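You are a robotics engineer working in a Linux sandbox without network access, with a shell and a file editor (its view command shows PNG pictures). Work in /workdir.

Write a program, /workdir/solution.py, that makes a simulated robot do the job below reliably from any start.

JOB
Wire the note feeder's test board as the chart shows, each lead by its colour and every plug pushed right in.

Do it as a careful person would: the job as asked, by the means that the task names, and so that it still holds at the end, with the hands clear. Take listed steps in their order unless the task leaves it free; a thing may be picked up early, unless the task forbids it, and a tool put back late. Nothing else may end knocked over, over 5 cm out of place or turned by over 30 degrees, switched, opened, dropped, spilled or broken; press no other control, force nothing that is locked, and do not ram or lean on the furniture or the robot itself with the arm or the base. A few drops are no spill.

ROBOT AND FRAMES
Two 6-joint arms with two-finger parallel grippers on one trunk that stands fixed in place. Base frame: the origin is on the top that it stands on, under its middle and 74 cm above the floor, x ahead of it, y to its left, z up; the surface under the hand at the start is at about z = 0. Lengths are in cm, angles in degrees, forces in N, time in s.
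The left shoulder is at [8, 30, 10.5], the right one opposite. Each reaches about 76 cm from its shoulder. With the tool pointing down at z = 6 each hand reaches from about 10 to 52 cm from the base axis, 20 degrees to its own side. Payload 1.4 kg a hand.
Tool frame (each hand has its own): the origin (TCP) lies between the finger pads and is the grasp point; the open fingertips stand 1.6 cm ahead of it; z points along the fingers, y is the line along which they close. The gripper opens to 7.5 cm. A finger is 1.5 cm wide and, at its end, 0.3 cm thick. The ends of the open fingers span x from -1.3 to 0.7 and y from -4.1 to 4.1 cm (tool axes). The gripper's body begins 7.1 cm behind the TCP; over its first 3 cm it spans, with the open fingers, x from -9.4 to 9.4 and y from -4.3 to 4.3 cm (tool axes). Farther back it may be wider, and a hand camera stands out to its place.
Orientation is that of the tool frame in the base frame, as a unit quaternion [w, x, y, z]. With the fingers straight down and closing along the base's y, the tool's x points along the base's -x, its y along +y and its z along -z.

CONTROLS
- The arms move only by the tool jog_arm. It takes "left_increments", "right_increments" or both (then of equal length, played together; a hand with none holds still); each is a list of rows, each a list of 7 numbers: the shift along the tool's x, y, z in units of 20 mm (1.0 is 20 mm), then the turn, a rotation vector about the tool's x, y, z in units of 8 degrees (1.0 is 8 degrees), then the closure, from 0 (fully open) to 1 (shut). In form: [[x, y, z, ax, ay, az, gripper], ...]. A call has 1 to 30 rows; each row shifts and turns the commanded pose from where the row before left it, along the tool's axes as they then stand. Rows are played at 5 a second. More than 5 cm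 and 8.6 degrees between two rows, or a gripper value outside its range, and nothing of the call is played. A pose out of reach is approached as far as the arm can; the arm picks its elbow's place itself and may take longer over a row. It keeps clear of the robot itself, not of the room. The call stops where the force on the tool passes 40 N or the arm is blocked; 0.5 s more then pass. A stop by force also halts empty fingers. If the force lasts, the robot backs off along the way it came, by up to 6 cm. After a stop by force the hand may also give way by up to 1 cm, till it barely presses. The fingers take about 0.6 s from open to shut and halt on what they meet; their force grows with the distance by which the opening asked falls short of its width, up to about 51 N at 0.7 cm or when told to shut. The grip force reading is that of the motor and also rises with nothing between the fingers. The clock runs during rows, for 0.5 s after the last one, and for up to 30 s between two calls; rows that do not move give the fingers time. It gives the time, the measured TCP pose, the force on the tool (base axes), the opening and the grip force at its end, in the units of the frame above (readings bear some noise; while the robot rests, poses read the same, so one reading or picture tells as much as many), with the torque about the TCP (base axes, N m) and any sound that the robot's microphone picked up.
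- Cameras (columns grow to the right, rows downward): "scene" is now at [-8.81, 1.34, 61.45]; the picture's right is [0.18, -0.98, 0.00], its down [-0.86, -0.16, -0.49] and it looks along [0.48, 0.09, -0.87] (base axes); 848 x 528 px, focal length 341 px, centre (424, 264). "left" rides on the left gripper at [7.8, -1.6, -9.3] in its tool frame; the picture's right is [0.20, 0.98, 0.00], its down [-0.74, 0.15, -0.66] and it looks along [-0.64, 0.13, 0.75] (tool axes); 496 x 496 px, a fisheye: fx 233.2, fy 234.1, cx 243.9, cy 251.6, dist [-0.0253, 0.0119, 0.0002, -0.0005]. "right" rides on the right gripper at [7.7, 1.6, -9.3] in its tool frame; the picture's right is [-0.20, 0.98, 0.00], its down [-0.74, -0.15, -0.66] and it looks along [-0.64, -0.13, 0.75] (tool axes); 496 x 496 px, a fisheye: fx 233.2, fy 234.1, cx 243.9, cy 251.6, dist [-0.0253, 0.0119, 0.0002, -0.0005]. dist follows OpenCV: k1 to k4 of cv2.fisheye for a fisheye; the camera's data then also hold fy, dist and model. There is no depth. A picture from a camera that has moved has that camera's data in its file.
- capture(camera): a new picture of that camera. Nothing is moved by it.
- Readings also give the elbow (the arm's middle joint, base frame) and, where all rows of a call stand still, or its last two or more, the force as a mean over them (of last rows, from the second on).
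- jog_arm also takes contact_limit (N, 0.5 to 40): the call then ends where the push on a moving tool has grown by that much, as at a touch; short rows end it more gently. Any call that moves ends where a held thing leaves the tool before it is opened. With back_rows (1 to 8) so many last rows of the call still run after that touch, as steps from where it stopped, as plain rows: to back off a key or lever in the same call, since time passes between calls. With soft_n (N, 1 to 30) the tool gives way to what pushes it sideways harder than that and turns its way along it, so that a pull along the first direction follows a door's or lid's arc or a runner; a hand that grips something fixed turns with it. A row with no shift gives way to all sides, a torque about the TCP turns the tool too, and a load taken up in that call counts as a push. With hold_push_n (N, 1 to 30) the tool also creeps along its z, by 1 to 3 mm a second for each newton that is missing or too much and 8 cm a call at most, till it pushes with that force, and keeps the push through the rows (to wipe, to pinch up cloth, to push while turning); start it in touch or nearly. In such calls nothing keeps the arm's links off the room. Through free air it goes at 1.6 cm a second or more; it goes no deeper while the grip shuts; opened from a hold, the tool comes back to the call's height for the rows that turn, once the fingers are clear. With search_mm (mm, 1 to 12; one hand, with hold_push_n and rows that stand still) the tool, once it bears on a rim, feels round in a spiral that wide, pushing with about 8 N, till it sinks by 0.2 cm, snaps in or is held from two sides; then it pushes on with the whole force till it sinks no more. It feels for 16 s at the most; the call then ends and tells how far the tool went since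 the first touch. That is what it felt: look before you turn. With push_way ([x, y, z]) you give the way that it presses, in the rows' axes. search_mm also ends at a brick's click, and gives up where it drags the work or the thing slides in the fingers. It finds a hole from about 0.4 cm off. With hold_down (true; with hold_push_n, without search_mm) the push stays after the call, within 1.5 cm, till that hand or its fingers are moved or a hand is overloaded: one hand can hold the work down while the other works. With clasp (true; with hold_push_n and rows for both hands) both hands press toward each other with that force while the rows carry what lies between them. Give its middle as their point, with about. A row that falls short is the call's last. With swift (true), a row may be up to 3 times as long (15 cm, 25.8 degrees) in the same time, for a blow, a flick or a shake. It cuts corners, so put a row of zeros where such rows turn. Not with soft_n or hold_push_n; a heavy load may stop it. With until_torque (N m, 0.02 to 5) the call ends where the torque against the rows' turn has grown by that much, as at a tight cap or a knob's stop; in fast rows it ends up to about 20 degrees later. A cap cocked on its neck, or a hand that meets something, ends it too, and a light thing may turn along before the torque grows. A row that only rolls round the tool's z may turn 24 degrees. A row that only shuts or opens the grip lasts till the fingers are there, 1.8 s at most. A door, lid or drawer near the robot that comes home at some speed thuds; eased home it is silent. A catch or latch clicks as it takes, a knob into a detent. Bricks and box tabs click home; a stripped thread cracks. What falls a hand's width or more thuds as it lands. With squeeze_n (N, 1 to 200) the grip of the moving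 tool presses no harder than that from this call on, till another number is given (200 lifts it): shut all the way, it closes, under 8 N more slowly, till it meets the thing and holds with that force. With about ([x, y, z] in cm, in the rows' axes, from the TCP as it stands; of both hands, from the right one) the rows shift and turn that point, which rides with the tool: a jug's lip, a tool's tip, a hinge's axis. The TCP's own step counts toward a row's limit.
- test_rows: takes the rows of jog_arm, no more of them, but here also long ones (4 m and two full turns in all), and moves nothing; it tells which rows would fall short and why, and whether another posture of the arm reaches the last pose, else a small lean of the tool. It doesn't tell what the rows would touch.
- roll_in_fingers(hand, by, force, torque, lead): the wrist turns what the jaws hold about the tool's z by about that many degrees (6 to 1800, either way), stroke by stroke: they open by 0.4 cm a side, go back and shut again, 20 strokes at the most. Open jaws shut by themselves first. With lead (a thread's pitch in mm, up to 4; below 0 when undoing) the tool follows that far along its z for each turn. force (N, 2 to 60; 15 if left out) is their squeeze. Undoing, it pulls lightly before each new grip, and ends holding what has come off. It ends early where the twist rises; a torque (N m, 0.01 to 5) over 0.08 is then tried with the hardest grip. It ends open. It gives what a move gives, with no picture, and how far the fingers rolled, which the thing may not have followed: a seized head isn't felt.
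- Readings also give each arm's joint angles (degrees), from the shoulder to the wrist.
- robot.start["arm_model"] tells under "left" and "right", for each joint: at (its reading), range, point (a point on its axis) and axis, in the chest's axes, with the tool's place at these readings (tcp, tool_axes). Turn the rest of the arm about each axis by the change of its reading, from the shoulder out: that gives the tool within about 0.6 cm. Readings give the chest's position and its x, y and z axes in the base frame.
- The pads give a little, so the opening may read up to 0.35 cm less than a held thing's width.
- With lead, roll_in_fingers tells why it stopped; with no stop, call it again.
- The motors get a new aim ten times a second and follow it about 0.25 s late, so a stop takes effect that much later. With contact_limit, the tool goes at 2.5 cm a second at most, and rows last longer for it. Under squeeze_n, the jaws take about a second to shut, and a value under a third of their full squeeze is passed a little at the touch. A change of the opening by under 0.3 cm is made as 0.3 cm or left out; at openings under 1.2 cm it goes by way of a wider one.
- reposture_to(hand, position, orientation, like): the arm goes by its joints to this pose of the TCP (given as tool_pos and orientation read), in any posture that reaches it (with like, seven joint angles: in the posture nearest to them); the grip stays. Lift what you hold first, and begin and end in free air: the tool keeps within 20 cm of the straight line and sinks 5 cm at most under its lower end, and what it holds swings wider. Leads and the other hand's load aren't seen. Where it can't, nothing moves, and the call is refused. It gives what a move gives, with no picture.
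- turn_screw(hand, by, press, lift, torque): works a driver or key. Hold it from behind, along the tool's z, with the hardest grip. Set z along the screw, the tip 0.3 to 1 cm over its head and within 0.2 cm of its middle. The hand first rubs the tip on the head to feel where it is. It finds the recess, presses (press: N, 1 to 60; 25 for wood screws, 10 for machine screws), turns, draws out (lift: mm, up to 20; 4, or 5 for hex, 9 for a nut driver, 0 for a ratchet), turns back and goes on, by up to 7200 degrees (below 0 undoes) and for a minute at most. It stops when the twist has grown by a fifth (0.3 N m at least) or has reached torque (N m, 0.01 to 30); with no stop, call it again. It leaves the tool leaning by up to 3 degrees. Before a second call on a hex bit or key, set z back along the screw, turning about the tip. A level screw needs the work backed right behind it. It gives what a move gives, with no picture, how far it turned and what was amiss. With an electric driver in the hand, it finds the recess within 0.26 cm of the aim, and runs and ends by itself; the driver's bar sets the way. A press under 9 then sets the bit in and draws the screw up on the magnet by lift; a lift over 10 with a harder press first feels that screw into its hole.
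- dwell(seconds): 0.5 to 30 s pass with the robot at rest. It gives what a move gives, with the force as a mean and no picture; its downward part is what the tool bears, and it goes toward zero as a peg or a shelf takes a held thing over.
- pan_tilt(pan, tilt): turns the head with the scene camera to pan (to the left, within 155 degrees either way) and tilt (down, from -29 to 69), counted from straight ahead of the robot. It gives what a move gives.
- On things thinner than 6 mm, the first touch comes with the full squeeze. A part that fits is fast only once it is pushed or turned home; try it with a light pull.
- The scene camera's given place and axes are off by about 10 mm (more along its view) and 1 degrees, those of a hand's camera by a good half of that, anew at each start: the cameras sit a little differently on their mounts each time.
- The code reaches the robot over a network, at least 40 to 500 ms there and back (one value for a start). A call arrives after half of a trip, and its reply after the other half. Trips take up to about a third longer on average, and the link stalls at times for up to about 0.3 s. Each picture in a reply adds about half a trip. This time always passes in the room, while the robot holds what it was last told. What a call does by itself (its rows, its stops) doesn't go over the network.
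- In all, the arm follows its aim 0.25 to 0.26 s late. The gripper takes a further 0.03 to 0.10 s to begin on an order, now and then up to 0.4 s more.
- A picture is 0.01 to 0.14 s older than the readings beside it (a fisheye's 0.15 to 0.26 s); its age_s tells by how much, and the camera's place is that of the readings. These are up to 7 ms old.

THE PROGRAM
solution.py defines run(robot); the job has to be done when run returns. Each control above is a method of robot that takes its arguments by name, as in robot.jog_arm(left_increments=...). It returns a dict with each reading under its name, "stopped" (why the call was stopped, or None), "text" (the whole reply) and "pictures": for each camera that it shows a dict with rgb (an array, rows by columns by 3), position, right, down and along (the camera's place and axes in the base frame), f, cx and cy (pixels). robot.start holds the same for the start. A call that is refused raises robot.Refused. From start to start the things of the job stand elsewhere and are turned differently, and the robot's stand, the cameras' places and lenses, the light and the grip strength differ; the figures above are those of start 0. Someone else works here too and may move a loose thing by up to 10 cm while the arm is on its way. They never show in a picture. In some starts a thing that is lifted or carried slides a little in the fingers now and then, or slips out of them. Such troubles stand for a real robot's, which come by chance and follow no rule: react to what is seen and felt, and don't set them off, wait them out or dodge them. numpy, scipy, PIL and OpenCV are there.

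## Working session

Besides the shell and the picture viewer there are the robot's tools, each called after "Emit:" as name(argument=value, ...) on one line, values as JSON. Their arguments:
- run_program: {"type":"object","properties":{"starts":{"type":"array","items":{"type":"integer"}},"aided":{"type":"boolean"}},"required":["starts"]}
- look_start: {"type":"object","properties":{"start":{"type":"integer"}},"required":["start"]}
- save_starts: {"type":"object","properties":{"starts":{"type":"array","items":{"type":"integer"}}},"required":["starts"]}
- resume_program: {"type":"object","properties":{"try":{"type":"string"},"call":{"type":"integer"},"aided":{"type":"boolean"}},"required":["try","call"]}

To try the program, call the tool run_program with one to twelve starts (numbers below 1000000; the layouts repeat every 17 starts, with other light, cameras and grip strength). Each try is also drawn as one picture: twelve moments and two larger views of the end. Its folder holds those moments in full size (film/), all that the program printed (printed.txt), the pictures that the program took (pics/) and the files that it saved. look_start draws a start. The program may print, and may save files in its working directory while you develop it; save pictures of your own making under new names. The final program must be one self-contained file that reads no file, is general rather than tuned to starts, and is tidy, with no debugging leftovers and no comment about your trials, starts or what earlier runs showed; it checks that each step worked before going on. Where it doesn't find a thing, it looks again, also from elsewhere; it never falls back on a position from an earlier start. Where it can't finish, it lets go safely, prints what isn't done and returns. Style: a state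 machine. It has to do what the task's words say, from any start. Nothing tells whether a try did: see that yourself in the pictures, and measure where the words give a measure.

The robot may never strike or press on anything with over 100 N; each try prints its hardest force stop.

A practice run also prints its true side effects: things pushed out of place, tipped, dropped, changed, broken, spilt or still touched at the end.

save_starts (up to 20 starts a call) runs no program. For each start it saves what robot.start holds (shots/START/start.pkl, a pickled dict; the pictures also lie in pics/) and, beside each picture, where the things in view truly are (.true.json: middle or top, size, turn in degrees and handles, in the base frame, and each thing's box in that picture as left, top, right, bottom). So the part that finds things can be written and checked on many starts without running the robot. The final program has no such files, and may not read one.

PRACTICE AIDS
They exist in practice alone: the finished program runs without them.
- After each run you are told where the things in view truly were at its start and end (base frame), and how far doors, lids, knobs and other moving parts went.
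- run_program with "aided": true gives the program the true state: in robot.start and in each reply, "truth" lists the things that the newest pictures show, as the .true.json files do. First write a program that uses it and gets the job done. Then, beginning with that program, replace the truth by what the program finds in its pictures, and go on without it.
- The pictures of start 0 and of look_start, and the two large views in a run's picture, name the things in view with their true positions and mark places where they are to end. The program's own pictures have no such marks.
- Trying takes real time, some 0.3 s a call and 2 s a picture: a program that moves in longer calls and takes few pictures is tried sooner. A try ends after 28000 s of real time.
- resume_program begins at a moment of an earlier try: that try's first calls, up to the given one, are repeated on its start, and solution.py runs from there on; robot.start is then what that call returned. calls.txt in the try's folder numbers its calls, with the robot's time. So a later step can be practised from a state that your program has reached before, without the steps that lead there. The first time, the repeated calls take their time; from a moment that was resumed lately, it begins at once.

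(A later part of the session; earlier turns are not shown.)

```bash
cd /workdir; sed -n 1,420p src/g_job.py
```

```text
# ----------------------------------------------------------------------------------- the job

def top_grasp(way, lean, pitch=0.0):
    """A plug with this pitch across the tips of a leaning hand, its pin toward the camera (way 1) or not (way -1)."""
    axis = np.array([way * cosd(lean - pitch), 0, sind(lean - pitch)])
    return Plug(np.array([-0.1, 0, 0.95 + 0.5 * abs(sind(lean))]) + 0.8 * axis, axis)


def from_above(plug, way, roll, grasp, back):
    """The tool pose so far back from this grasp of a lying plug, rolled about the plug by so many degrees."""
    closing = turn(plug.axis * math.radians(roll)) @ unit(np.cross(plug.axis, way * UP))
    return holding(grasp, plug.centre, plug.axis, closing, back)


def pin_is_free(grasp):
    """Whether a hand that holds a plug like this leaves the other hand room to take the pin."""
    return grasp.axis[2] > sind(-5 if grasp.axis[0] < 0 else -17)


REAR_GRASP = Plug((0.19, 0, 1.2), (cosd(62), 0, sind(62)))
PIN_GRASP = Plug((0.42, 0, 3.28), (-sind(10), 0, -cosd(10)))
PICK_OPENING = 2.1
BODY_WIDTHS = (0.85, 1.3)                         # readings of a hand that has shut on a plug's body ...
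PIN_WIDTHS = (0.1, 0.6)                           # ... and on its pin
PIN_LENGTH = PLUG_TIP - PLUG_FACE
HOME_GAPS = (0.22, 0.55)                          # a plug seen higher over its block is not home: from near, from far
CLEAR_HEIGHT = 23.0                               # an empty hand that has risen so far is out of the cords
HANGING_HEIGHT = 53.0                             # a lead that hangs from so high passes over the arches
FIRM_PUSH = 30                                    # N
MOST_SETBACKS, MOST_STEPS = 30, 400

# Places to search for plugs, in the board's frame.
SEARCH_PLACES = [(30, 3), (-30, 8), (42, 8), (0, 0), (28, -10), (-26, -6), (13, 0), (-13, 0), (28, 17),
                 (-40, 14), (46, -6), (0, 14), (0, -14), (-42, -2), (-26, 20), (56, 6), (42, 22)]

# Where to aim the pin in turn, from the hole's middle: away from the camera, and sideways.
PECKS = [(0, 0), (0, 0), (-0.1, 0), (0.1, 0), (-0.2, 0), (0, 0.1), (0, -0.1), (0.2, 0)]


class Job:
    """The state machine: each state is a method that returns the next one.

    survey, calibrate and plan come once.  Each plug then goes through find, pick, present, clamp,
    regrasp, approach, insert, seat and check; inspect ends the job.  rake and fetch move a plug that
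    lies badly, retake takes hold of one that stands proud, and a setback leads to recover.
    """

    def __init__(self, robot):
        self.robot = robot
        self.left, self.right = Arm(robot, "left"), Arm(robot, "right")
        self.room = None
        self.wiring = {}                          # colour: its two sockets
        self.lying = {}                           # colour: its loose plugs as last seen
        self.todo = None                          # colours, one entry for each plug still to go in
        self.retakes = dict.fromkeys(SOCKETS, 0)  # how often the plug in each socket was taken hold of again
        self.home = set()                         # sockets whose plugs have been seen right in
        self.unchecked = list(SOCKETS)            # sockets that have yet to be looked at when all is in
        self.failures = 0                         # setbacks with the plug in work
        self.again = None                         # the state to try again with the plug still in the hand
        self.colour = self.socket = None          # the plug in work and where it is to go
        self.plug = None                          # its pose in the world while it is clamped or stands
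        self.trailing = None                      # where the lead's other plug lies, if that is loose too
        self.station = None                       # centre, axis and upward side of the plug at the handover
        self.closing = None                       # the line along which the left hand closes at the socket
        self.sides_tried = []                     # the lines along which it has closed there before
        self.hole = None                          # the socket's middle as the left camera sees it

    def run(self):
        state, setbacks = self.survey, 0
        for _ in range(MOST_STEPS):
            note("STATE", state.__name__, self.colour, self.socket, "call", self.robot.n, "t", self.robot.clock)  #D
            checkpoint(self, state)  #D
            try:
                state = state()
            except (Setback, self.robot.Refused) as trouble:
                print(f"{state.__name__}: {trouble}")
                note("SETBACK", state.__name__, trouble)  #D
                state, setbacks, self.failures = self.recover, setbacks + 1, self.failures + 1
            if state is None or setbacks > MOST_SETBACKS:
                break
        self.finish()

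    # ---- things that many states do

    def other(self, arm):
        return self.right if arm is self.left else self.left

    def park(self, arm, withdraw=False):
        """Take the hand out of the way, unless it is there; with withdraw it first opens and draws back."""
        q = arm.chain.home + (0, -0.3, 0.15, 0, 0, 0)
        q[0] = math.radians(55 if arm is self.left else 0) * arm.chain.axes[0, 2]
        if self.room is None:
            arm.go(q)
        elif np.abs(arm.q - q).max() > 0.1:
            if withdraw:
                arm.let_go()
            self.room.travel(arm, q, speed=20.0, rest=0)

    def keeper(self):
        """The hand that holds the plug, if one does."""
        return next((arm for arm in (self.left, self.right) if arm.holds), None)

    def chance(self):
        """A random cost that grows with the setbacks, so that a step is not tried the same way for ever."""
        return RANDOM.uniform(0, self.failures)

    def sight(self, arm, plug, screens=()):
        """What is known of the plug after another look with this hand's camera."""
        seen = observe(arm.look(), self.colour, plug, screens)
        if seen is None:
            raise Setback(f"the {arm.name} camera does not show the {self.colour} plug where it was")
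        note("    belief", arm.name, seen.centre, seen.axis, "truth", true_plug(self, seen))  #D
        return seen

    def take_body(self, arm, plug):
        """Shut the hand on the body of this plug."""
        opening = arm.opening
        arm.grip(0.0)
        width = arm.width
        if not BODY_WIDTHS[0] < width < BODY_WIDTHS[1]:
            arm.grip(opening)
            raise Setback(f"the {arm.name} hand shut to {width:.1f} cm, not on a plug's body")
        arm.load = plug.into(*arm.pose()).loosen(0.12, 4).loosen(0.5, 10, np.array([0.0, 1, 0]))
        arm.load.between_pads()

    def check_load(self, arm):
        """See that the plug is still in the fingers, and how it sits; gives the picture."""
        arm.wait()
        if not BODY_WIDTHS[0] < arm.width < BODY_WIDTHS[1]:
            raise Setback(f"the {self.colour} plug is no longer in the {arm.name} hand")
        view = arm.look()
        slips = (0.1, 3), (0.5, 15 if arm.load.axis[2] > 0.7 else 3)
        beliefs = [arm.load.copy().loosen(*slip).between_pads() for slip in slips]
        near, wide = (observe(view, self.colour, belief.out_of(*arm.pose())) for belief in beliefs)
        seen = wide if near is None or wide and wide.quality > max(1.5 * near.quality, 0.14) else near
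        if seen is None:
            raise Setback(f"the {self.colour} plug is not seen in the {arm.name} hand")
        arm.load = seen.into(*arm.pose())
        note("    load", arm.load.centre, yaw_of(arm.load.axis[[0, 2]]), arm.load.axis[1], "width", arm.width, "quality", near and near.quality, wide and wide.quality)  #D
        return view

    def crowding(self, place, reach):
        """How far the other loose leads come within reach of this place."""
        points = [plug.at(along) for colour in set(self.todo) - {self.colour}
                  for plug in self.lying.get(colour, []) for along in (1.5, 0, -1.5, -5, -9, -13)]
        return max([0.0] + [reach - math.dist(place, point) for point in points])

    # ---- getting to know the place

    def survey(self):
        """Read the chart and find the board with the head's camera."""
        for arm in (self.left, self.right):
            arm.opening = 4.0
            self.park(arm)
        for pan, tilt in ((25, 50), (15, 55), (35, 45), (0, 50), (25, 62), (-25, 50)):
            self.robot.pan_tilt(pan=pan, tilt=tilt)
            view = View(self.robot.capture(camera="scene")["pictures"]["scene"])
            chart = read_chart(view)
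            board, score = locate_board(view, np.array([32.0, 15, 0]), 45, range(-180, 0, 3))
            if chart and score > 0.45:
                self.wiring, foot = chart
                self.room = Room(board, foot, (self.left, self.right))
                return self.calibrate
        raise Setback("the chart and the board are not both in view")

    def calibrate(self):
        """Look at the sockets from many postures with each hand, and fit the arms' errors to them."""
        room = self.room
        for arm, u, count in ((self.left, 0, 14), (self.right, 6, 12)):
            self.park(self.other(arm))
            arm.errors = np.zeros_like(arm.errors)
            postures, _ = room.viewpoints(arm, room.board.point(u, 0, BLOCK_TOP), 17, 33)
            if len(postures) < count:
                raise Setback(f"the {arm.name} hand has no view of the board")
            chosen = [postures[0]]
            while len(chosen) < count:
                apart = np.linalg.norm((postures[:, None] - chosen) * (2, 1, 1, 1, 1.5, 0.7), axis=2).min(1)
                chosen.append(postures[apart.argmax()])
            views = []
            while chosen:
                room.travel(arm, chosen.pop(np.abs(chosen - arm.q).max(1).argmin()), rest=3)
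                views.append(arm.look())
            seen_before = room.board.centre
            room.board = fit_arm(arm, views, room.board, arm is self.left)
            room.chart.centre += room.board.centre - seen_before
        return self.plan

    def look_over(self, place):
        """Look down on this place from a new viewpoint, with a hand that can; gives the loose plugs by colour."""
        room = self.room
        for steepness, arm in itertools.product((0.9, 0.7), (self.left, self.right)):
            postures, sights = room.viewpoints(arm, place, 19, 29 if room.board.beyond(place) > 0 else 36)
            good = np.linalg.norm(arm.camera_pose(postures)[0] - arm.camera_pose(arm.q)[0], axis=1) > 6
            if (good & (sights[:, 2] < -steepness)).any():
                break
        else:
            return {}
        self.park(self.other(arm))
        over_edge = np.maximum(0, sights @ (place - room.board.centre) / 20 + 0.15)
        costs = np.abs(postures - arm.q).max(1) / 15 + sights[:, 2] + 0.3 * over_edge - good
        room.travel(arm, postures[costs.argmin()], rest=3)
        view, found = arm.look(), {}
        room.follow_board(view)
        for colour in set(self.todo or self.wiring):
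            plugs = [plug.loosen(1.0, 0, unit(plug.centre - view.p)) for plug in spot_plugs(view, colour, room)]
            if plugs:
                found[colour] = plugs
        note("  look_over", arm.name, place, view.tag, {c: [(p.centre.round(1).tolist(), round(float(p.quality), 2)) for p in found[c]] for c in found})  #D
        return found

    def plan(self):
        """See where the leads lie, and order the work: the inner sockets from the back, then the outer ones."""
        for u, v in SEARCH_PLACES:
            if len(self.lying) < len(self.wiring):
                self.lying = self.look_over(self.room.board.point(u, v)) | self.lying
        ends = {colour: min(SOCKETS[name] for name in names) for colour, names in self.wiring.items()}
        self.todo = sorted(2 * list(ends), key=lambda colour: (abs(ends[colour][0]), -ends[colour][1], ends[colour]))
        restrict(self)  #D
        note("  plan", self.todo)  #D
        return self.find

    # ---- picking a plug up

    def find(self):
        """Look for the next plug, first where it was last; one that keeps failing is left till later."""
        if not self.todo:
            return self.inspect
        if self.failures > 5:
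            self.todo, self.failures = sorted(self.todo, key=self.todo[0].__eq__), 0
        self.colour = self.todo[0]
        anchor = self.room.leash = self.room.anchor(self.colour)
        places = [self.room.board.point(u, v) for u, v in SEARCH_PLACES]
        if self.colour in self.lying:
            last = at_height(np.mean([plug.centre for plug in self.lying[self.colour]], 0), 0)
            places = [last] + sorted(places, key=lambda place: math.dist(place, last))
        for place in places:
            if anchor is None or math.dist(place, anchor) < CORD_LENGTH + 8:
                if self.confirm(self.look_over(place).get(self.colour)):
                    return self.pick
        raise Setback(f"no loose {self.colour} plug is to be seen")

    def confirm(self, plugs):
        """Whether some of these plugs are seen alike from another viewpoint too, which a cord in the air is not."""
        for _ in range(3):
            if not plugs:
                break
            alike = [plug for plug in plugs for old in self.lying.get(self.colour, [])
                     if math.dist(plug.centre, old.centre) < 1.6 and plug.axis @ old.axis > 0.7]
            self.lying[self.colour] = alike[:2 if self.room.leash is None else 1] or plugs
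            if alike:
                return True
            plugs = self.look_over(plugs[0].centre).get(self.colour)
        return False

    def grasps(self, arm, plug, ways=(1, -1), rolls=(0, -22, 22)):
        """The ways in which this hand can take the plug from above, as (cost, way, roll, grasp)."""
        pitch = math.degrees(math.asin(plug.axis[2]))
        for way, roll, lean in itertools.product(ways, rolls, (-30, -22, -12, 0, 8, 16, 24, 31)):
            grasp = top_grasp(way, lean, pitch)
            postures = [arm.solve(*from_above(plug, way, roll, grasp, back), margin=0.5) for back in (-0.4, 4.5)]
            if all(q is not None for q in postures):
                points, tips = arm.outline(postures[0], PICK_OPENING), hand_points(PICK_OPENING)[:, 2] > 0
                points[tips, 2] = points[tips, 2].clip(plug.at(-0.8)[2] + 0.3)
                room = self.room.clearance(points).min()
                if room > -0.4:
                    detour = arm is self.right or not pin_is_free(grasp)
                    end_on = max(0.0, unit(grasp.centre - arm.mount[0]) @ grasp.axis - 0.8)
                    awkward = abs(lean - 6 - pitch / 4) / 12 + 0.4 * way + abs(roll) / 15 + 15 * end_on
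                    strained = max(0.0, 4 - arm.chain.margin(np.array(postures)).min())
                    hooked = max(0.0, 1 - self.room.headroom(arm.camera_pose(postures[0])[0]))
                    yield awkward + (strained + hooked) / 2 + 5 * max(0.0, 0.7 - room) + 10 * detour, way, roll, grasp

    def first_socket(self):
        """The socket for the plug in work: of its lead's free ones, the left one or the back one."""
        free = [name for name in self.wiring[self.colour] if name not in self.room.seated]
        return min(free, key=lambda name: SOCKETS[name][0] - SOCKETS[name][1])

    def curls_back(self, plug):
        """Whether, with this plug seated first, the cord's own bend would draw the other one toward the board."""
        side = SOCKETS[self.first_socket()][0]
        return any(side * np.cross(plug.axis, other.centre - plug.centre)[2] > 0 for other in self.lying[self.colour])

    def pick(self):
        """Take the plug across its body; the right hand only fetches what the left cannot reach."""
        plugs = self.lying[self.colour]
        burdens = [self.crowding(plug.at(-0.8), 2.5) + 2.5 * self.curls_back(plug) for plug in plugs]
        options = [(cost + burden + self.chance(), arm, plug, *how) for arm in (self.left, self.right)
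                   for plug, burden in zip(plugs, burdens) for cost, *how in self.grasps(arm, plug)]
        cost, *best = min(options, key=lambda option: option[0], default=[math.inf])
        at_edge = -2 < self.room.board.beyond(plugs[0].centre) < 2.5
        if at_edge and self.room.leash is not None and cost > 4 - self.chance():
            return self.rake
        if not options:
            raise Setback(f"neither hand can get at the {self.colour} plug")
        arm, plug, way, roll, grasp = best
        note("  pick", arm.name, plug.centre, plug.axis, way, roll, yaw_of(grasp.axis[[0, 2]]), "cost", cost, self.curls_back(plug))  #D
        rest = [other.centre for other in plugs if other is not plug] + [plug.at(-8)]
        self.trailing = rest[0] if self.room.leash is None else None
        self.park(self.other(arm))
        for hand in (self.left, self.right):
            hand.reset_aim()
        arm.opening = PICK_OPENING
        self.room.travel(arm, arm.posture(*from_above(plug, way, roll, grasp, 4.5)), rest=3)
        for back in (1.8, 0.9):
            plug = self.room.rest_on_ground(self.sight(arm, plug.loosen(0.25, 4)))
            grasp = min(self.grasps(arm, plug, [way], [roll]), key=lambda option: option[0], default=[grasp])[-1]
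            arm.settle(*from_above(plug, way, roll, grasp, back), within=0.2)
        arm.slide(*from_above(plug, way, roll, grasp, -0.3))
        note("    down", arm.pose()[0] - from_above(plug, way, roll, grasp, 0)[0], arm.force)  #D
        self.take_body(arm, plug)
        self.again = self.present if arm is self.left else self.fetch
        arm.withdraw(4.0)
        self.check_load(arm)
        return self.again

    def rake(self):
        """Sweep a plug that lies at the board's edge out onto the table, with the shut fingers."""
        room, left, board = self.room, self.left, self.room.board
        place = board.local(self.lying[self.colour][0].centre)[:2]
        across = (np.abs(place) - BOARD_HALF).argmax()
        outward = np.sign(place[across]) * board.axes[:, across]
        edge = board.point(*place) + (0.9 - board.beyond(board.point(*place))) * outward
        stroke = [edge + out * outward + z * UP for out, z in ((0, 7.5), (0, 4.5), (0, 1.9), (2.5, 1.9), (5.5, 1.9))]
        self.park(self.right)
        left.opening = 0.0
        for lean, along in sorted(itertools.product((0.3, 0.1, -0.1), (1, -1)), key=lambda _: self.chance()):
            R = frame(-UP - lean * outward, along * np.cross(UP, outward))
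            path = [left.solve(p, R) for p in stroke]
            if all(q is not None for q in path) and room.fixed_clearance(left.outline(np.array(path))).min() > 1.5:
                room.travel(left, path[0])
                left.settle(*left.pose(path[1]))
                note("  rake", place, lean, along)  #D
                left.follow([left.lead(q, last) for last, q in zip(path[1:], path[2:])], speed=4.0)
                left.look()  #D
                left.rise(10)
                left.opening, self.failures = PICK_OPENING, self.failures + 1
                return self.find
        raise Setback(f"the {self.colour} plug cannot be swept clear of the board")

    def fetch(self):
        """Lay the held plug on a free spot of the table, where the left hand can take it well."""
        arm, room = self.keeper(), self.room
        if arm is None:
            return self.find
        load = arm.load
        height = max(FINGER_APEX[2], load.tip[2], load.rear[2]) + 0.7

        def cost(spot):
            return (self.crowding(spot, 8) + abs(math.dist(spot, self.left.base) - 36) / 3
                    + math.dist(spot, arm.pose()[0]) / 10 + self.chance())

        turns = [frame(-UP, heading(yaw)) for yaw in range(0, 360, 30)]
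        for spot in sorted((room.board.point(u, v) for u in (-32, -26, 26, 32) for v in range(-10, 15, 4)), key=cost):
            for R in sorted(turns, key=lambda R: (self.left.base - spot) @ R @ load.axis):
                low, high = (arm.solve(at_height(spot, z), R, margin=5) for z in (height, height + 7))
                if low is None or high is None:
                    continue
                if room.gap(arm, high) > 1.5 and room.cord_slack(arm, high, load) > -1:
                    room.travel(arm, high, speed=10.0)
                    arm.go(low, speed=6.0)
                    self.lying[self.colour] = [load.out_of(*arm.pose())]
                    arm.let_go()
                    return self.find
        arm.let_go()
        raise Setback("there is no free spot to lay the plug down")

    # ---- carrying

    def lifted(self, place, height, camera=None):
        """A posture with the left hand so high over this place, its camera turned as nearly that way as may be."""
        base = self.left.base
        inward, radius = yaw_of(base - place), min(math.dist(base[:2], place[:2]), 68 - height / 3)
        roll = 70 if camera is None else np.clip((yaw_of(camera) - inward + 180) % 360 - 180, -95, 95)
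        return self.left.aloft(at_height(base - radius * heading(inward), height), frame(-UP, heading(inward + roll)))

    def free_spot(self, hole):
        """A place on the table beside the board for the loose end of a lead that goes into this socket."""
        board = self.room.board
        side = np.sign(board.local(hole)[0])

        def cost(spot):
            return (self.crowding(spot, 10) + 0.5 * max(0.0, abs(math.dist(spot, self.left.base) - 35) - 5)
                    + 0.1 * abs(board.local(spot)[1] - 6))

        spots = [at_height(hole, 0) + 23 * side * heading(board.yaw + angle) for angle in range(-30, 31, 5)]
        return min(spots, key=cost)

    def lay_out(self, spot, hole, camera=None):
        """Lift the whole lead, lower its loose end on the spot, and draw it straight toward the hole."""
        left, inward = self.left, unit(at_height(hole - spot, 0))
        note("  swing", self.trailing, spot, self.room.board.local(spot))  #D
        self.room.travel(left, self.lifted(self.trailing, 25))
        left.go(self.lifted(self.trailing, HANGING_HEIGHT), rest=2)
        left.go(self.lifted(spot, HANGING_HEIGHT, camera), rest=8)
        via = [self.lifted(spot, height, camera) for height in (40, 28)]
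        left.go(self.lifted(spot + 8 * inward, 20, camera), via, speed=8.0)
        self.trailing = spot

    # ---- taking the plug again from behind

    def handover_poses(self, centre, axis, up):
        """Tool poses at the handover: left showing the pin, left from behind, right on the pin."""
        side = np.cross(up, axis)
        return (holding(self.left.load, centre, axis, -np.sign(self.left.load.axis[0]) * side),
                holding(REAR_GRASP, centre, axis, -side), holding(PIN_GRASP, centre, axis, up))

    def handover_fits(self, *station):
        """Whether both hands reach their poses at this station with degrees to spare, room, and a slack cord."""
        needs = (self.left, None, 5, 4), (self.left, REAR_GRASP, 5, 10), (self.right, None, 8, 12)
        for (p, R), (arm, grasp, back, spare) in zip(self.handover_poses(*station), needs):
            near, far = arm.solve(p, R, margin=spare), arm.solve(p - back * R[:, 2], R, margin=spare / 2)
            if near is None or far is None:
                return False
            if self.room.gap(arm, near) < 2 or self.room.cord_slack(arm, near, grasp) < 0:
                return False
        return True

    def present(self):
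        """Hold the pin out to the right hand."""
        room, left = self.room, self.left
```

```bash
cd /workdir; sed -n 420,760p src/g_job.py
```

```text
        room, left = self.room, self.left
        if not pin_is_free(left.load):
            return self.fetch
        if room.leash is None and room.board.local(self.trailing)[0] < BOARD_HALF[0]:
            hole = room.board.socket("MOTOR +")
            self.lay_out(self.free_spot(hole), hole)
        wish = np.minimum(room.board.point(26, 5, 20), (33, math.inf, math.inf))
        if room.leash is not None:
            wish = at_height(room.leash + 14 * unit(at_height(wish - room.leash, 0)), 24)
            if at_height(left.pose()[0] - room.leash, 0) @ (wish - room.leash) < 0:
                room.travel(left, self.lifted(room.leash, 26, left.base - room.leash), speed=12.0, rest=0)
        for offset in sorted(RANDOM.normal(0, 1.3, (1200, 5)), key=np.linalg.norm):
            centre = wish + offset[:3] * (5, 5, 2)
            axis = heading(yaw_of(centre - left.base) - 57 + 10 * offset[3])
            up = turn(axis * math.radians(48 + 8 * offset[4])) @ UP
            if self.handover_fits(centre, axis, up):
                self.station = centre, axis, up
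                note("  station", centre, yaw_of(axis), up, offset)  #D
                room.travel(left, left.posture(*self.handover_poses(*self.station)[0]), speed=10.0, rest=3)
                return self.clamp
        return self.fetch

    def clamp(self):
        """Take the pin with the right hand."""
        left, right = self.left, self.right
        self.check_load(left)
        if not pin_is_free(left.load):
            return self.fetch
        held = left.load.out_of(*left.pose())
        closing = np.cross(left.pose()[1][:, 1], held.axis)
        closing *= np.sign(closing @ self.station[2])
        plug = held.copy().loosen(0.3, 2)
        note("    left belief", plug.centre, plug.axis, "truth", true_plug(self, plug))  #D

        def pose(back):
            return holding(PIN_GRASP, plug.centre, plug.axis, closing, back)

        right.opening = 2.2
        far = next((back for back in (8, 6) if right.solve(*pose(back)) is not None), 4.5)
        self.room.travel(right, right.posture(*pose(far)), speed=18.0, rest=0)
        for back in (4.0, 1.8):
            right.settle(*pose(back), within=0.3)
            plug = observe(right.look(), self.colour, plug.loosen(0.08, 1), left.solids()) or plug
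            note("    right belief", plug.centre, plug.axis)  #D
        back = 0.0
        for _ in range(3):
            right.grip(1.6)
            right.settle(*pose(back))
            right.look()  #D
            right.grip(0.0)
            note("    clamped", right.width, right.force, left.force)  #D
            if PIN_WIDTHS[0] < right.width < PIN_WIDTHS[1]:
                right.load = PIN_GRASP.copy()
                self.plug = held.loosen(0.2, 4).square_to(right.pose()[1][:, 1])
                return self.regrasp
            back += 0.5 if right.width > PIN_WIDTHS[1] else -0.35
        right.grip(2.2)
        raise Setback("the right hand does not get hold of the pin")

    def regrasp(self):
        """Let go with the left hand and take the body again from behind."""
        left, right, plug = self.left, self.right, self.plug.copy()
        up = right.pose()[1][:, 1]
        left.let_go(2.8, 5.0)
        self.again = self.regrasp

        def pose(grasp, back):
            return holding(grasp, plug.centre, plug.axis, -np.cross(up, plug.axis), back)

        for grasp, back in ((top_grasp(1, 20), 4.5), (REAR_GRASP, 4.0), (REAR_GRASP, 1.5)):
            if grasp is not REAR_GRASP and left.solve(*pose(grasp, back)) is None:
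                continue
            if back > 3:
                self.room.travel(left, left.posture(*pose(grasp, back)), rest=3)
            else:
                left.settle(*pose(grasp, back), within=0.2)
            plug = self.sight(left, plug.loosen(0.1, 2).square_to(up), right.solids())
        left.settle(*pose(REAR_GRASP, 0))
        self.take_body(left, plug)
        self.again = self.approach
        self.park(right, withdraw=True)
        self.check_load(left)
        return self.approach

    # ---- plugging in

    def upright(self, tip, grasp=None, back=0.0):
        """The left hand's pose with the held pin pointing down at this point."""
        return holding(grasp or self.left.load, tip + PLUG_TIP * UP, -UP, self.closing, back)

    def choose_side(self, hole, grasp, far_end):
        """Choose from which side the left hand works at this socket: with room, a view of the hole, and the
        cord's far end away from the camera, which must not come under an arch."""
        room, left, options = self.room, self.left, []
        cord = at_height(far_end - hole, 0) / max(1.0, math.dist(far_end, hole))
        for yaw in range(0, 360, 10):
            self.closing = np.cross(heading(yaw), UP)
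            deep = left.solve(*self.upright(hole - PIN_LENGTH * UP, grasp), margin=12)
            high = left.solve(*self.upright(hole + 4 * UP, grasp), margin=3)
            if deep is not None and high is not None and room.cord_slack(left, high, left.load) > 0:
                p, R = left.pose(deep)
                points = p + hand_points(2.4) @ R.T
                gap = min(room.clearance(points, but=self.socket).min(), (room.fixed_clearance(points).min() - 2) / 3)
                camera = left.camera_pose(deep)[0]
                sight = np.linspace(hole, camera + PIN_LENGTH * UP, 20)[3:]
                score = (min(gap, 1.0) + 3 * min(room.clearance(sight, but=self.socket).min(), 1.0)
                         + 0.3 * min(room.cord_slack(left, np.linspace(left.q, high, 20), left.load).min(), 0.0)
                         - 0.5 * heading(yaw) @ cord + min(left.chain.margin(high), 16) / 20
                         + 0.6 * min(room.headroom(camera) - 2.5, 0.0)
                         - sum(ramp(self.closing @ tried, 0.7, 0.9) for tried in self.sides_tried))
                if gap > 0.3:
                    options.append((score, self.closing))
        if not options:
            raise Setback(f"the left hand cannot get at socket {self.socket}")
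        self.closing = max(options, key=lambda option: option[0])[1]

    def approach(self):
        """Bring the pin over its socket: from above the arches, or in low so that a loose end stays on the table."""
        room, left = self.room, self.left
        self.socket = self.first_socket()
        hole = room.board.socket(self.socket)
        if room.leash is None:
            spot = self.free_spot(hole)
            self.choose_side(hole, left.load, spot)
            self.lay_out(spot, hole, np.cross(UP, self.closing))
            entries = [hole + 9 * unit(at_height(spot - hole, 0)) + 4.5 * UP]
        else:
            self.choose_side(hole, left.load, room.leash)
            entries = [at_height(hole, z) for z in range(22, 11, -2) if math.dist(left.pose()[0][:2], hole[:2]) > 10]
        self.sides_tried.append(self.closing)
        for tip in entries:
            q = left.solve(*self.upright(tip), margin=3)
            if q is not None and room.cord_slack(left, q, left.load) > 0.5:
                room.travel(left, q, speed=10.0, rest=0)
                break
        note("  approach", yaw_of(np.cross(UP, self.closing)) - room.board.yaw, np.degrees(left.posture(*self.upright(hole + 4 * UP))))  #D
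        room.travel(left, left.posture(*self.upright(hole + 4 * UP)), speed=10.0, rest=3)
        return self.insert

    def insert(self):
        """Touch the block beside the socket, see from there where the hole is, and set the pin into it."""
        left, board = self.left, self.room.board
        view = self.check_load(left)
        if self.room.follow_board(view):
            raise Setback("the board has been moved")
        rings = self.room.rings(view, board)
        if self.socket not in rings:
            raise Setback(f"socket {self.socket} is not seen where it was")
        hole = self.hole = view.hit(rings[self.socket], BLOCK_TOP)
        note("    hole", hole - board.socket(self.socket))  #D
        if math.dist(hole, board.socket(self.socket)) > 0.45:
            self.room.board = board.fitted(view, rings)
        away = unit(at_height(hole - view.p, 0))
        aim = hole + board.axes @ (math.copysign(0.8, away @ board.axes[:, 0]), 0.4 * away @ board.axes[:, 1], 0)
        if self.peck(aim) > 0.4:
            raise Setback(f"the pin met nothing beside socket {self.socket}")
        drift = self.see_miss(level=True) - (aim - hole)
        for along, across in PECKS:
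            aim = hole + along * away + across * np.cross(UP, away) - drift
            if self.peck(aim) > 0.25:
                return self.seat
            drift += 0.55 * (self.see_miss() - (aim - hole) - drift)
        raise Setback(f"the pin does not enter socket {self.socket}")

    def peck(self, aim):
        """Lower the pin lightly on this point, each joint coming the same way each time; gives how deep it got."""
        left = self.left
        high, low, deep = (left.need(*self.upright(aim + z * UP)) for z in (1.6, 0.6, -0.4))
        way = np.where(deep - high > math.radians(-0.2), 1, -1)
        lag = way * (JOINT_FRICTION + JOINT_PLAY)
        start = low - way * np.maximum(abs(low - high), math.radians(1.3))
        path = [high - lag, start - lag, start - lag, low + lag, deep + lag, deep + lag + left.give(deep, -2.5 * UP)]
        if not left.follow(path, speed=3.0, rest=2):
            raise Setback(f"the left arm was stopped over socket {self.socket}")
        note("    peck", aim - self.hole, "depth", BLOCK_TOP - left.place(left.load.tip)[2], left.force, "truth", true_tip(self))  #D
        return BLOCK_TOP - left.place(left.load.tip)[2]

    def see_miss(self, level=False):
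        """By how much the pin, standing on the block, is seen to miss the hole; level takes its length from that."""
        left = self.left
        view = left.look()
        seen = observe(view, self.colour, left.load.copy().loosen(0.1, 3).out_of(*left.pose()))
        if seen is None or seen.axis[2] > -cosd(9):
            raise Setback("the plug is not seen upright over its socket")
        tip, ring = view.hit(view.project(seen.tip), BLOCK_TOP), find_ring(view, self.hole, 0.4)
        if level:
            seen.centre += tip - seen.tip
            left.load = seen.into(*left.pose())
        note("    miss", tip - (self.hole if ring is None else view.hit(ring, BLOCK_TOP)), ring is not None, "tilt", np.degrees(seen.axis[:2]), "truth", true_tip(self))  #D
        return tip - (self.hole if ring is None else view.hit(ring, BLOCK_TOP))

    def push(self):
        """Push the held plug down, a little harder row by row, and ease off; gives how far it went."""
        left = self.left
        start = left.place(left.load.tip)
        hole = at_height(start, BLOCK_TOP)
        mouth = left.need(*self.upright(hole))
        for force in range(6, 46, 4):
            depth = min(BLOCK_TOP - left.place(left.load.tip)[2] + 0.3, PIN_LENGTH + 0.1)
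            q = left.need(*self.upright(hole - depth * UP))
            moved = left.follow([left.lead(q, mouth) + left.give(q, -force * UP)], speed=3.0)
            note("    push", force, moved, left.place(left.load.tip) - hole, left.force)  #D
            if not moved or left.force[2] > FIRM_PUSH:
                break
        left.follow([left.reading], speed=3.0, rest=2)
        note("    eased", left.place(left.load.tip) - hole, left.force, "advance", start[2] - left.place(left.load.tip)[2])  #D
        return start[2] - left.place(left.load.tip)[2]

    def seat(self):
        """Push the plug home, letting it right itself between pushes, till it goes no farther."""
        left = self.left
        self.push()
        self.room.seated[self.socket], self.unchecked, self.sides_tried = self.todo.pop(0), list(SOCKETS), []
        if self.trailing is not None:
            self.lying[self.colour] = [Plug(self.hole + 21 * unit(self.trailing - self.hole), UP)]
        for _ in range(3):
            plug = Plug(left.place(left.load.centre), -UP)
            left.grip(1.8)
            left.look()  #D
            note("    truth", true_tip(self))  #D
            self.take_body(left, plug)
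            if self.push() < 0.17:
                break
        left.let_go()
        return self.check

    def unseat(self):
        """Put the socket in work back on the list."""
        self.todo.insert(0, self.room.seated.pop(self.socket))
        self.home.discard(self.socket)
        self.lying[self.colour] = [Plug(self.hole, UP)]
        self.room.leash = self.room.anchor(self.colour)

    def standing(self, view):
        """The plug that this view shows standing in the socket in work, or None."""
        block = self.hole + box((-1, 1), (-1, 1), (-2, -0.15))
        belief = Plug(self.hole + (PLUG_FACE + 0.3) * UP, -UP, 0.06, 1).loosen(0.4, 0, UP)
        plug = observe(view, self.colour, belief, [block])
        return plug if plug and plug.quality > 0.18 else None

    def views_of_socket(self):
        """Slanting pictures of the socket in work: from where the left hand is, then from other sides."""
        left = self.left
        sight = self.hole - left.camera_pose(left.q)[0]
        if np.linalg.norm(sight) < 32 and -0.85 < unit(sight)[2] < -0.4:
            left.wait()
            yield left.look()
        left.rise(CLEAR_HEIGHT)
        for q in self.room.viewpoints(left, self.hole, 17, 30, steepest=0.82)[0][:4]:
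            self.room.travel(left, q, rest=3)
            yield left.look()

    def check(self):
        """See whether the plug is right in; one that stands proud is pushed again, one that is gone is sought."""
        gaps = []
        for view in self.views_of_socket():
            plug = self.standing(view)
            note("    check", view.tag, self.socket, plug and (plug.at(PLUG_FACE) - self.hole, plug.quality), "truth", true_tip(self))  #D
            if plug:
                self.plug = plug
                gaps.append(plug.at(PLUG_FACE)[2] - BLOCK_TOP)
                if np.mean(gaps) < HOME_GAPS[self.socket in self.home]:
                    self.home.add(self.socket)
                    self.failures = 0
                    self.left.rise(CLEAR_HEIGHT)
                    return self.find
            elif self.room.follow_board(view):
                self.hole = self.room.board.socket(self.socket)
                return self.check
            elif find_ring(view, self.hole, 0.5, least=0.85) is not None:
                gaps = []
                break
        if not gaps:
            self.unseat()
            raise Setback(f"no plug is seen standing in socket {self.socket}")
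        self.home.discard(self.socket)
        self.retakes[self.socket] += 1
        return self.retake if self.retakes[self.socket] < 3 else self.find

    def retake(self):
        """Take hold again of a plug that stands part way in."""
        left, plug = self.left, self.plug
        self.choose_side(self.hole, REAR_GRASP, self.hole)
        left.opening = 2.4
        self.room.travel(left, left.posture(*self.upright(plug.tip, REAR_GRASP, 4.0)), rest=3)
        for back in (1.5, 0.0):
            plug = self.sight(left, plug.loosen(0.08, 1))
            left.settle(*self.upright(plug.tip, REAR_GRASP, back), within=0.12)
        self.take_body(left, plug)
        self.unseat()
        self.again = self.approach
        return self.seat

    def inspect(self):
        """When all is in, look once more at each plug."""
        if not self.unchecked:
            return None
        self.socket = self.unchecked.pop()
        self.colour, self.hole = self.room.seated[self.socket], self.room.board.socket(self.socket)
        self.room.leash = self.trailing = None
        return self.check

    # ---- when a step has failed, and at the end

    def clear_hands(self, keeper=None):
        for arm in (self.right, self.left):
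            if arm is not keeper:
                self.park(arm, withdraw=True)

    def recover(self):
        """Part the hands; try the step again with the plug in hand, or lay it down and begin anew."""
        for arm in (self.left, self.right):
            arm.wait()
        keeper = self.keeper()
        self.clear_hands(keeper)
        if keeper is None:
            return self.survey if self.todo is None else self.find
        keeper.rise(CORD_TOP + 2)
        return self.again if self.failures % 2 else self.fetch

    def finish(self):
        """Leave the hands empty and clear, and tell what is not done."""
        for step in (self.recover, self.fetch, self.clear_hands):
            try:
                step()
            except (Setback, self.robot.Refused) as trouble:
                print(f"finish: {trouble}")
        missing = [name for name in SOCKETS if name not in self.home]
        print(f"Not done: no plug was seen right in at {', '.join(missing)}." if missing else "All eight plugs are in.")


def run(robot):
    Job(robot).run()
```

```bash
cd /workdir; cat src/c_view.py src/d_board.py
```

```text
# ----------------------------------------------------------------------------------- cameras

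TABLE_COLOUR = np.array([4.65, 0.0, 0.18])        # in the terms of View.logs, under plain light


class View:
    """A picture with its camera; a hand camera's pose comes from the arm's calibration."""

    def __init__(self, picture, arm=None):
        self.rgb = picture["rgb"]
        self.focal = np.array([picture["f"], picture.get("fy", picture["f"])])
        self.centre = np.array([picture["cx"], picture["cy"]])
        self.dist = picture["dist"] if picture.get("model") == "fisheye" else None
        self.p = np.array(picture["position"], float)
        self.R = Rotation.from_matrix(np.column_stack([picture[k] for k in ("right", "down", "along")])).as_matrix()
        self.arm, self.cache = arm, {}
        self.tag = picture.get('tag')  #D
        if arm:
            tool = self.R @ arm.mount[1].T
            reading = arm.chain.inverse(self.p - tool @ arm.mount[0], tool, arm.reading)
            arm.track(arm.reading if reading is None else reading)
            self.q, self.width = arm.q, arm.width
            self.update()

    def update(self):
        self.p, self.R = self.arm.camera_pose(self.q)
        self.cache.pop("clear", None)

    def bend(self, angle):
        return 1 + sum(k * angle ** (2 * i + 2) for i, k in enumerate(self.dist))

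    def project(self, points):
        local = (points - self.p) @ self.R
        if self.dist is None:
            return local[..., :2] / np.maximum(local[..., 2:], 1e-3) * self.focal + self.centre
        radius = np.maximum(np.linalg.norm(local[..., :2], axis=-1, keepdims=True), 1e-9)
        angle = np.minimum(np.arctan2(radius, local[..., 2:]), 1.5)
        return local[..., :2] / radius * angle * self.bend(angle) * self.focal + self.centre

    def ray(self, pixels):
        flat = (np.asarray(pixels, float) - self.centre) / self.focal
        if self.dist is None:
            return unit(np.concatenate([flat, np.ones_like(flat[..., :1])], -1)) @ self.R.T
        radius = np.maximum(np.linalg.norm(flat, axis=-1, keepdims=True), 1e-9)
        angle = radius
        for _ in range(5):
            angle = radius / self.bend(angle)
        return np.concatenate([flat / radius * np.sin(angle), np.cos(angle)], -1) @ self.R.T

    def hit(self, pixels, z):
        """Where the rays through these pixels meet the level z."""
        ray = self.ray(pixels)
        return self.p + ray * (z - self.p[2]) / ray[..., 2:]

    def sample(self, image, points):
        where = self.project(points).astype(np.float32)
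        return cv2.remap(image, where[..., 0], where[..., 1], cv2.INTER_LINEAR)

    def level(self, image, centre, reach, step):
        """The image as seen from above on the level of centre; rows run along y, columns along x."""
        return self.sample(image, level_grid(centre, reach, step))

    def cached(self, key, make):
        if key not in self.cache:
            self.cache[key] = make()
        return self.cache[key]

    def logs(self):
        """Log brightness of green, and the log ratios red to green and green to blue."""
        def make():
            red, green, blue = cv2.split(np.log(cv2.GaussianBlur(self.rgb.astype(np.float32), (0, 0), 0.6) + 8))
            cast = np.float32(self.arm.cast if self.arm else 0).reshape(-1, 1, 1)
            return np.array([green, red - green, green - blue]) - cast
        return self.cached("logs", make)

    def colour_cast(self):
        """How far the table, the least red of the large things in view, is from its plain colour."""
        logs = self.logs()[:, self.clear() > 0]
        logs = logs[:, (logs[0] > 4) & (logs[2] > -0.05)]
        return np.median(logs[:, logs[1] < np.percentile(logs[1], 3) + 0.07], 1) - TABLE_COLOUR

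    def hue(self, colour):
        """For each pixel, from 0 to 1, how much it has this lead colour."""
        def make():
            level, rg, gb = self.logs()
            if colour == "red":
                return ramp(rg - 0.5 * gb, 0.15, 0.75)
            if colour == "yellow":
                return ramp(gb - np.abs(rg), 0.38, 1.1)
            if colour == "blue":
                return ramp(-rg - gb, -0.1, 0.6)
            not_green = cv2.GaussianBlur(rg - 0.42 * gb, (0, 0), 0.7)
            grey = ramp(np.hypot(rg - 0.12, gb - 0.17), 0.36, 0.22)
            return ramp(not_green, -0.04, 0.03) * ramp(level, 4.65, 4.2) * grey
        return self.cached(colour, make)

    def edges(self):
        """At twice the size, the colour gradient's products xx, xy and yy, as shares of the strongest nearby."""
        def make():
            large = cv2.resize(self.rgb.astype(np.float32), None, fx=2, fy=2, interpolation=cv2.INTER_CUBIC)
            dy, dx = np.gradient(cv2.GaussianBlur(large, (0, 0), 1.0), axis=(0, 1))
            products = np.dstack([(a * b).sum(2) for a, b in ((dx, dx), (dx, dy), (dy, dy))])
            return products / (cv2.dilate(products[..., 0] + products[..., 2], np.ones((5, 5))) + 8)[..., None]
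        return self.cached("edges", make)

    def crosses(self, points, solid, margin, until):
        """Whether the lines of sight to these points enter the convex solid before that share of their length."""
        faces = ConvexHull(solid).equations
        rate = (points - self.p) @ faces[:, :3].T
        share = (margin - faces[:, :3] @ self.p - faces[:, 3]) / np.where(rate == 0, 1e-9, rate)
        return np.where(rate < 0, share, 0.0).max(1) < np.where(rate < 0, until, share).min(1).clip(None, until)

    def own_solids(self):
        p, R = self.arm.pose(self.q)
        return [p + solid @ R.T for solid in gripper_solids(self.width)]

    def sees(self, points, screens=()):
        """Whether these points lie in the picture, hidden neither by the camera's own hand nor by the screens."""
        free = np.linalg.norm(self.project(points) - self.centre, axis=1) < 0.49 * self.rgb.shape[1]
        for solids, margin in ((self.own_solids(), 0.0), (screens, 0.1)):
            for solid in solids:
                free &= ~self.crosses(points, solid, margin, 0.98)
        return free

    def hidden(self, solids, border=0):
        """Mask of the pixels that these convex solids cover, widened by so many pixels."""
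        mask = np.zeros(self.rgb.shape[:2], np.uint8)
        for corners in solids:
            edges = np.array([np.linspace(a, b, 5) for a, b in itertools.combinations(corners, 2)])
            cv2.fillConvexPoly(mask, cv2.convexHull(self.project(edges.reshape(-1, 3)).round().astype(np.int32)), 1)
        return cv2.dilate(mask, np.ones((2 * border + 1, 2 * border + 1), np.uint8))

    def clear(self):
        """1 where the picture shows the room, 0 on the camera's own gripper and outside its lens."""
        def make():
            if self.arm is None:
                return np.ones(self.rgb.shape[:2], np.float32)
            own = self.hidden(self.own_solids(), 1)
            rows, columns = np.indices(own.shape)
            lens = np.hypot(columns - self.centre[0], rows - self.centre[1]) < 0.495 * own.shape[1]
            return (lens & (own == 0)).astype(np.float32)
        return self.cached("clear", make)


def level_grid(centre, reach, step):
    ticks = np.arange(-round(reach / step), round(reach / step) + 1) * step
    x, y = np.meshgrid(ticks, ticks)
    return centre + np.stack([x, y, 0 * x], -1)


def peak(scores):
    """Row and column of the highest score, to a fraction of a cell; None at the border."""
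    j, i = np.unravel_index(scores.argmax(), scores.shape)
    if not (0 < j < scores.shape[0] - 1 and 0 < i < scores.shape[1] - 1):
        return None
    lines = scores[j - 1:j + 2, i], scores[j, i - 1:i + 2]
    return np.array([j, i]) + [(a - c) / min(2 * (a + c - 2 * b), -1e-9) for a, b, c in lines]


# --------------------------------------------------------------------------- board and chart

BOARD_HALF = np.array([18.0, 10.5])
BOARD_TOP = 2.7
BLOCK_HALF = np.array([5.15, 1.3])
BLOCK_TOP = 4.7
BLOCKS = [(u, v) for v in (3, -3) for u in (-9, 9)]
SOCKETS = {"BATTERY +": (-11, 3), "BATTERY -": (-7, 3), "MOTOR -": (7, 3), "MOTOR +": (11, 3),
           "SWITCH IN": (-11, -3), "SWITCH OUT": (-7, -3), "BUTTON IN": (7, -3), "BUTTON OUT": (11, -3)}
RING_RADIUS = 0.62
RING_REACH = 1.2                                  # how far from its place a socket is sought
COLOURS = ("red", "yellow", "black", "blue")


class Board:
    """The board's pose: u runs to its right, v to its far side."""

    def __init__(self, x, y, yaw):
        self.centre, self.yaw = np.array([x, y, 0.0]), yaw
        self.axes = np.column_stack([heading(yaw), heading(yaw + 90), UP])

    def point(self, u, v, z=0.0):
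        return self.centre + self.axes @ (u, v, z)

    def local(self, points):
        return (points - self.centre) @ self.axes

    def socket(self, name):
        return self.point(*SOCKETS[name], BLOCK_TOP)

    def moved(self, change):
        return Board(*(np.r_[self.centre[:2], self.yaw] + change))

    def fitted(self, view, rings):
        """This pose set right by the socket rings that the view shows at these pixels."""
        seen = {name: view.hit(pixel, BLOCK_TOP) for name, pixel in rings.items()}

        def misses(change):
            return np.concatenate([change / 8] + [self.moved(change).socket(name) - seen[name] for name in seen])

        return self.moved(least_squares(misses, np.zeros(3)).x)

    def beyond(self, points):
        """How far points lie outside the board's outline; below 0 over the board."""
        return (np.abs(self.local(points)[..., :2]) - BOARD_HALF).max(-1)

    def beyond_blocks(self, points):
        local = self.local(points)[..., None, :2]
        return (np.abs(local - BLOCKS) - BLOCK_HALF).max(-1).min(-1)


def locate_board(view, centre, reach, yaws):
    """Match the orange top and the four white blocks; gives the best pose and a score up to 1."""
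    step, half = 0.3, 23.1
    _, rg, gb = view.logs()
    warmth = np.clip(rg + gb, 0.05, 0.9)
    seen = view.level(warmth, centre, reach + 15, 1.0)[view.level(view.clear(), centre, reach + 15, 1.0) > 0.9]
    if seen.size < 100 or seen.std() < 0.005:
        return None, 0.0
    divide = seen.mean()
    for _ in range(5):
        divide = (seen[seen >= divide].mean() + seen[seen <= divide].mean()) / 2
    orange = np.clip((warmth - divide) / (0.3 * divide), -1, 1) * view.clear()
    maps = [view.level(orange, at_height(centre, z), reach + half, step) for z in (BOARD_TOP, BLOCK_TOP)]
    grid, best = level_grid(np.zeros(3), half, step), (-1.0, None)
    for yaw in yaws:
        board = Board(0, 0, yaw)
        edge, block = board.beyond(grid), board.beyond_blocks(grid)
        score = 0
        for image, (plus, minus) in zip(maps, (((edge < 0) & (edge > -2), (edge > 0) & (edge < 2)),
                                               ((block > 0.3) & (block < 1.8), block < 0))):
            pattern = (plus / plus.sum() - minus / minus.sum()).astype(np.float32)
            score = score + cv2.matchTemplate(image, pattern, cv2.TM_CCORR) / 4
        j, i = np.unravel_index(score.argmax(), score.shape)
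        if score[j, i] > best[0]:
            x, y, _ = level_grid(centre, reach, step)[j, i]
            best = float(score[j, i]), Board(x, y, yaw)
    return best[1], best[0]


def find_ring(view, where, reach, least=0.75):
    """The pixel of the socket ring within reach of this place, if one matches at least so well."""
    step, half = 0.04, 0.88
    radius = np.linalg.norm(level_grid(np.zeros(3), half, step), axis=-1)
    pattern = ramp(radius, RING_RADIUS - 0.06, RING_RADIUS + 0.06).astype(np.float32)
    green = view.level(view.rgb[..., 1].astype(np.float32), where, reach + half, step)
    scores = cv2.matchTemplate(green, pattern, cv2.TM_CCOEFF_NORMED)
    cell = peak(scores)
    if cell is None or scores.max() < least:
        return None
    point = where + step * np.r_[cell[::-1] - scores.shape[0] // 2, 0]
    return view.project(point) if view.level(view.clear(), point, half, 0.2).min() > 0.5 else None


def find_rings(view, board, reach, names=SOCKETS):
    found = {name: find_ring(view, board.socket(name), reach) for name in names}
    return {name: pixel for name, pixel in found.items() if pixel is not None}


def fingertip_points(view):
    p, R = view.arm.pose(view.q)
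    return p + np.array([FINGER_APEX + (0, side * (view.width / 2 + APEX_INSET), 0) for side in (-1, 1)]) @ R.T


def find_fingertips(views):
    """Pixels of the two fingertips, which stay dark and in place while the room behind them changes; or None."""
    bright = np.percentile([view.rgb[..., 1] for view in views], 90, axis=0).astype(np.float32)
    expected = views[0].project(fingertip_points(views[0]))
    left, top = expected.mean(0).round().astype(int) - (100, 45)
    window = cv2.resize(bright[top:top + 110, left:left + 200], None, fx=4, fy=4, interpolation=cv2.INTER_CUBIC)
    labels, _ = ndimage.label(window < (np.percentile(window[-40:], 10) + np.percentile(window, 65)) / 2)
    found, sizes = np.unique(labels[-1][labels[-1] > 0], return_counts=True)
    tips = []
    for label in found[np.argsort(sizes)[-2:]]:
        rows, columns = np.nonzero(labels == label)
        tips.append((columns[rows <= rows.min() + 5].mean(), rows.min()))
    tips = (np.array(sorted(tips)) - 1.5) / 4 + (left, top)
    return tips if len(tips) == 2 and (np.ptp(tips - expected, axis=0) < (18, 6)).all() else None


def calibrate(arm, sightings, fingertips, board, move_board):
    """Fit the arm's errors (and the board's pose) to the rings seen; gives the board and the misses in pixels."""
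    count, first = len(arm.errors), sightings[0][0]

    def unpack(x):
        arm.errors = x[:count] * arm.SPREAD
        return board.moved(x[count:]) if move_board else board

    def misses(x):
        placed, out = unpack(x), []
        for view, rings in sightings:
            view.update()
            out.append(view.project(np.array([placed.socket(name) for name in rings])) - list(rings.values()))
        return np.vstack(out)

    def residuals(x):
        miss = misses(x) / 0.7
        tips = (first.project(fingertip_points(first)) - fingertips) / 0.2
        return np.r_[(miss / (1 + (miss ** 2).sum(1, keepdims=True) / 6) ** 0.3).ravel(), tips.ravel(), x[:count]]

    x = least_squares(residuals, np.r_[arm.errors / arm.SPREAD, np.zeros(3 * move_board)], max_nfev=25).x
    return unpack(x), np.linalg.norm(misses(x), axis=1)


def fit_arm(arm, views, board, move_board):
    """Calibrate the arm from these views of the board; gives the board's pose.

    At first the board is sought anew in each view; every fit brings more of the views into agreement.
    """
    fingertips = find_fingertips(views)
    if fingertips is None:
        raise Setback(f"the {arm.name} camera did not show its fingertips")
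    for sought, reach, least in ((True, 1.5, 4), (True, 1.5, 4), (True, 1.0, 3), (False, 0.5, 2), (False, 0.5, 2)):
        sightings = []
        for view in views:
            view.update()
            pose = locate_board(view, board.centre, 7, board.yaw + np.arange(-10, 11, 2))[0] if sought else board
            rings = find_rings(view, pose, reach) if pose else {}
            if len(rings) >= least:
                sightings.append((view, rings))
        if not sightings:
            raise Setback(f"the {arm.name} camera did not show the sockets")
        board, misses = calibrate(arm, sightings, fingertips, board, move_board)
        note("  pass", arm.name, len(sightings), len(misses), np.median(misses))  #D
    note("  calibrated", arm.name, len(sightings), len(misses), np.sqrt(np.mean(misses ** 2)), arm.errors)  #D
    if len(sightings) < 0.75 * len(views) or np.median(misses) > 1.2:
        raise Setback(f"the {arm.name} camera's views of the sockets do not agree")
    return board


def read_chart(view):
    """The sockets of each lead's colour and the pose of the chart's foot, or None."""
    level, rg, gb = view.logs()
    discs = np.float32([[(0.502 + u / 36, 0.5 - v / 12.8) for u, v in SOCKETS.values()]])
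    for warmth in np.arange(0.3, 0.75, 0.05):
        for outline in cv2.findContours(np.uint8(rg + gb > warmth), cv2.RETR_LIST, cv2.CHAIN_APPROX_SIMPLE)[0]:
            hull = cv2.convexHull(outline)
            panel = np.float32(cv2.approxPolyDP(hull, 0.02 * cv2.arcLength(hull, True), True)[:, 0])
            if len(panel) != 4 or cv2.contourArea(outline) < max(4000, 0.9 * cv2.contourArea(panel)):
                continue
            panel = panel if cv2.contourArea(panel, True) > 0 else panel[::-1]
            panel = np.roll(panel, -panel.sum(1).argmin(), 0)
            to_picture = cv2.getPerspectiveTransform(np.float32([(0, 0), (1, 0), (1, 1), (0, 1)]), panel)
            wiring = {colour: [] for colour in COLOURS}
            for name, (x, y) in zip(SOCKETS, cv2.perspectiveTransform(discs, to_picture)[0].round().astype(int)):
                shares = {colour: view.hue(colour)[y, x] for colour in COLOURS if colour != "black"}
                shares["black"] = 0.5 * (level[y, x] < np.median(level[y - 8:y + 9, x - 8:x + 9]) - 0.5)
                if max(shares.values()) >= 0.5:
                    wiring[max(shares, key=shares.get)].append(name)
            if all(len(ends) == 2 for ends in wiring.values()):
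                right, left = view.hit(panel[2:], 1.4)
                return wiring, Board(*(left + right)[:2] / 2, yaw_of(right - left))
    return None
```

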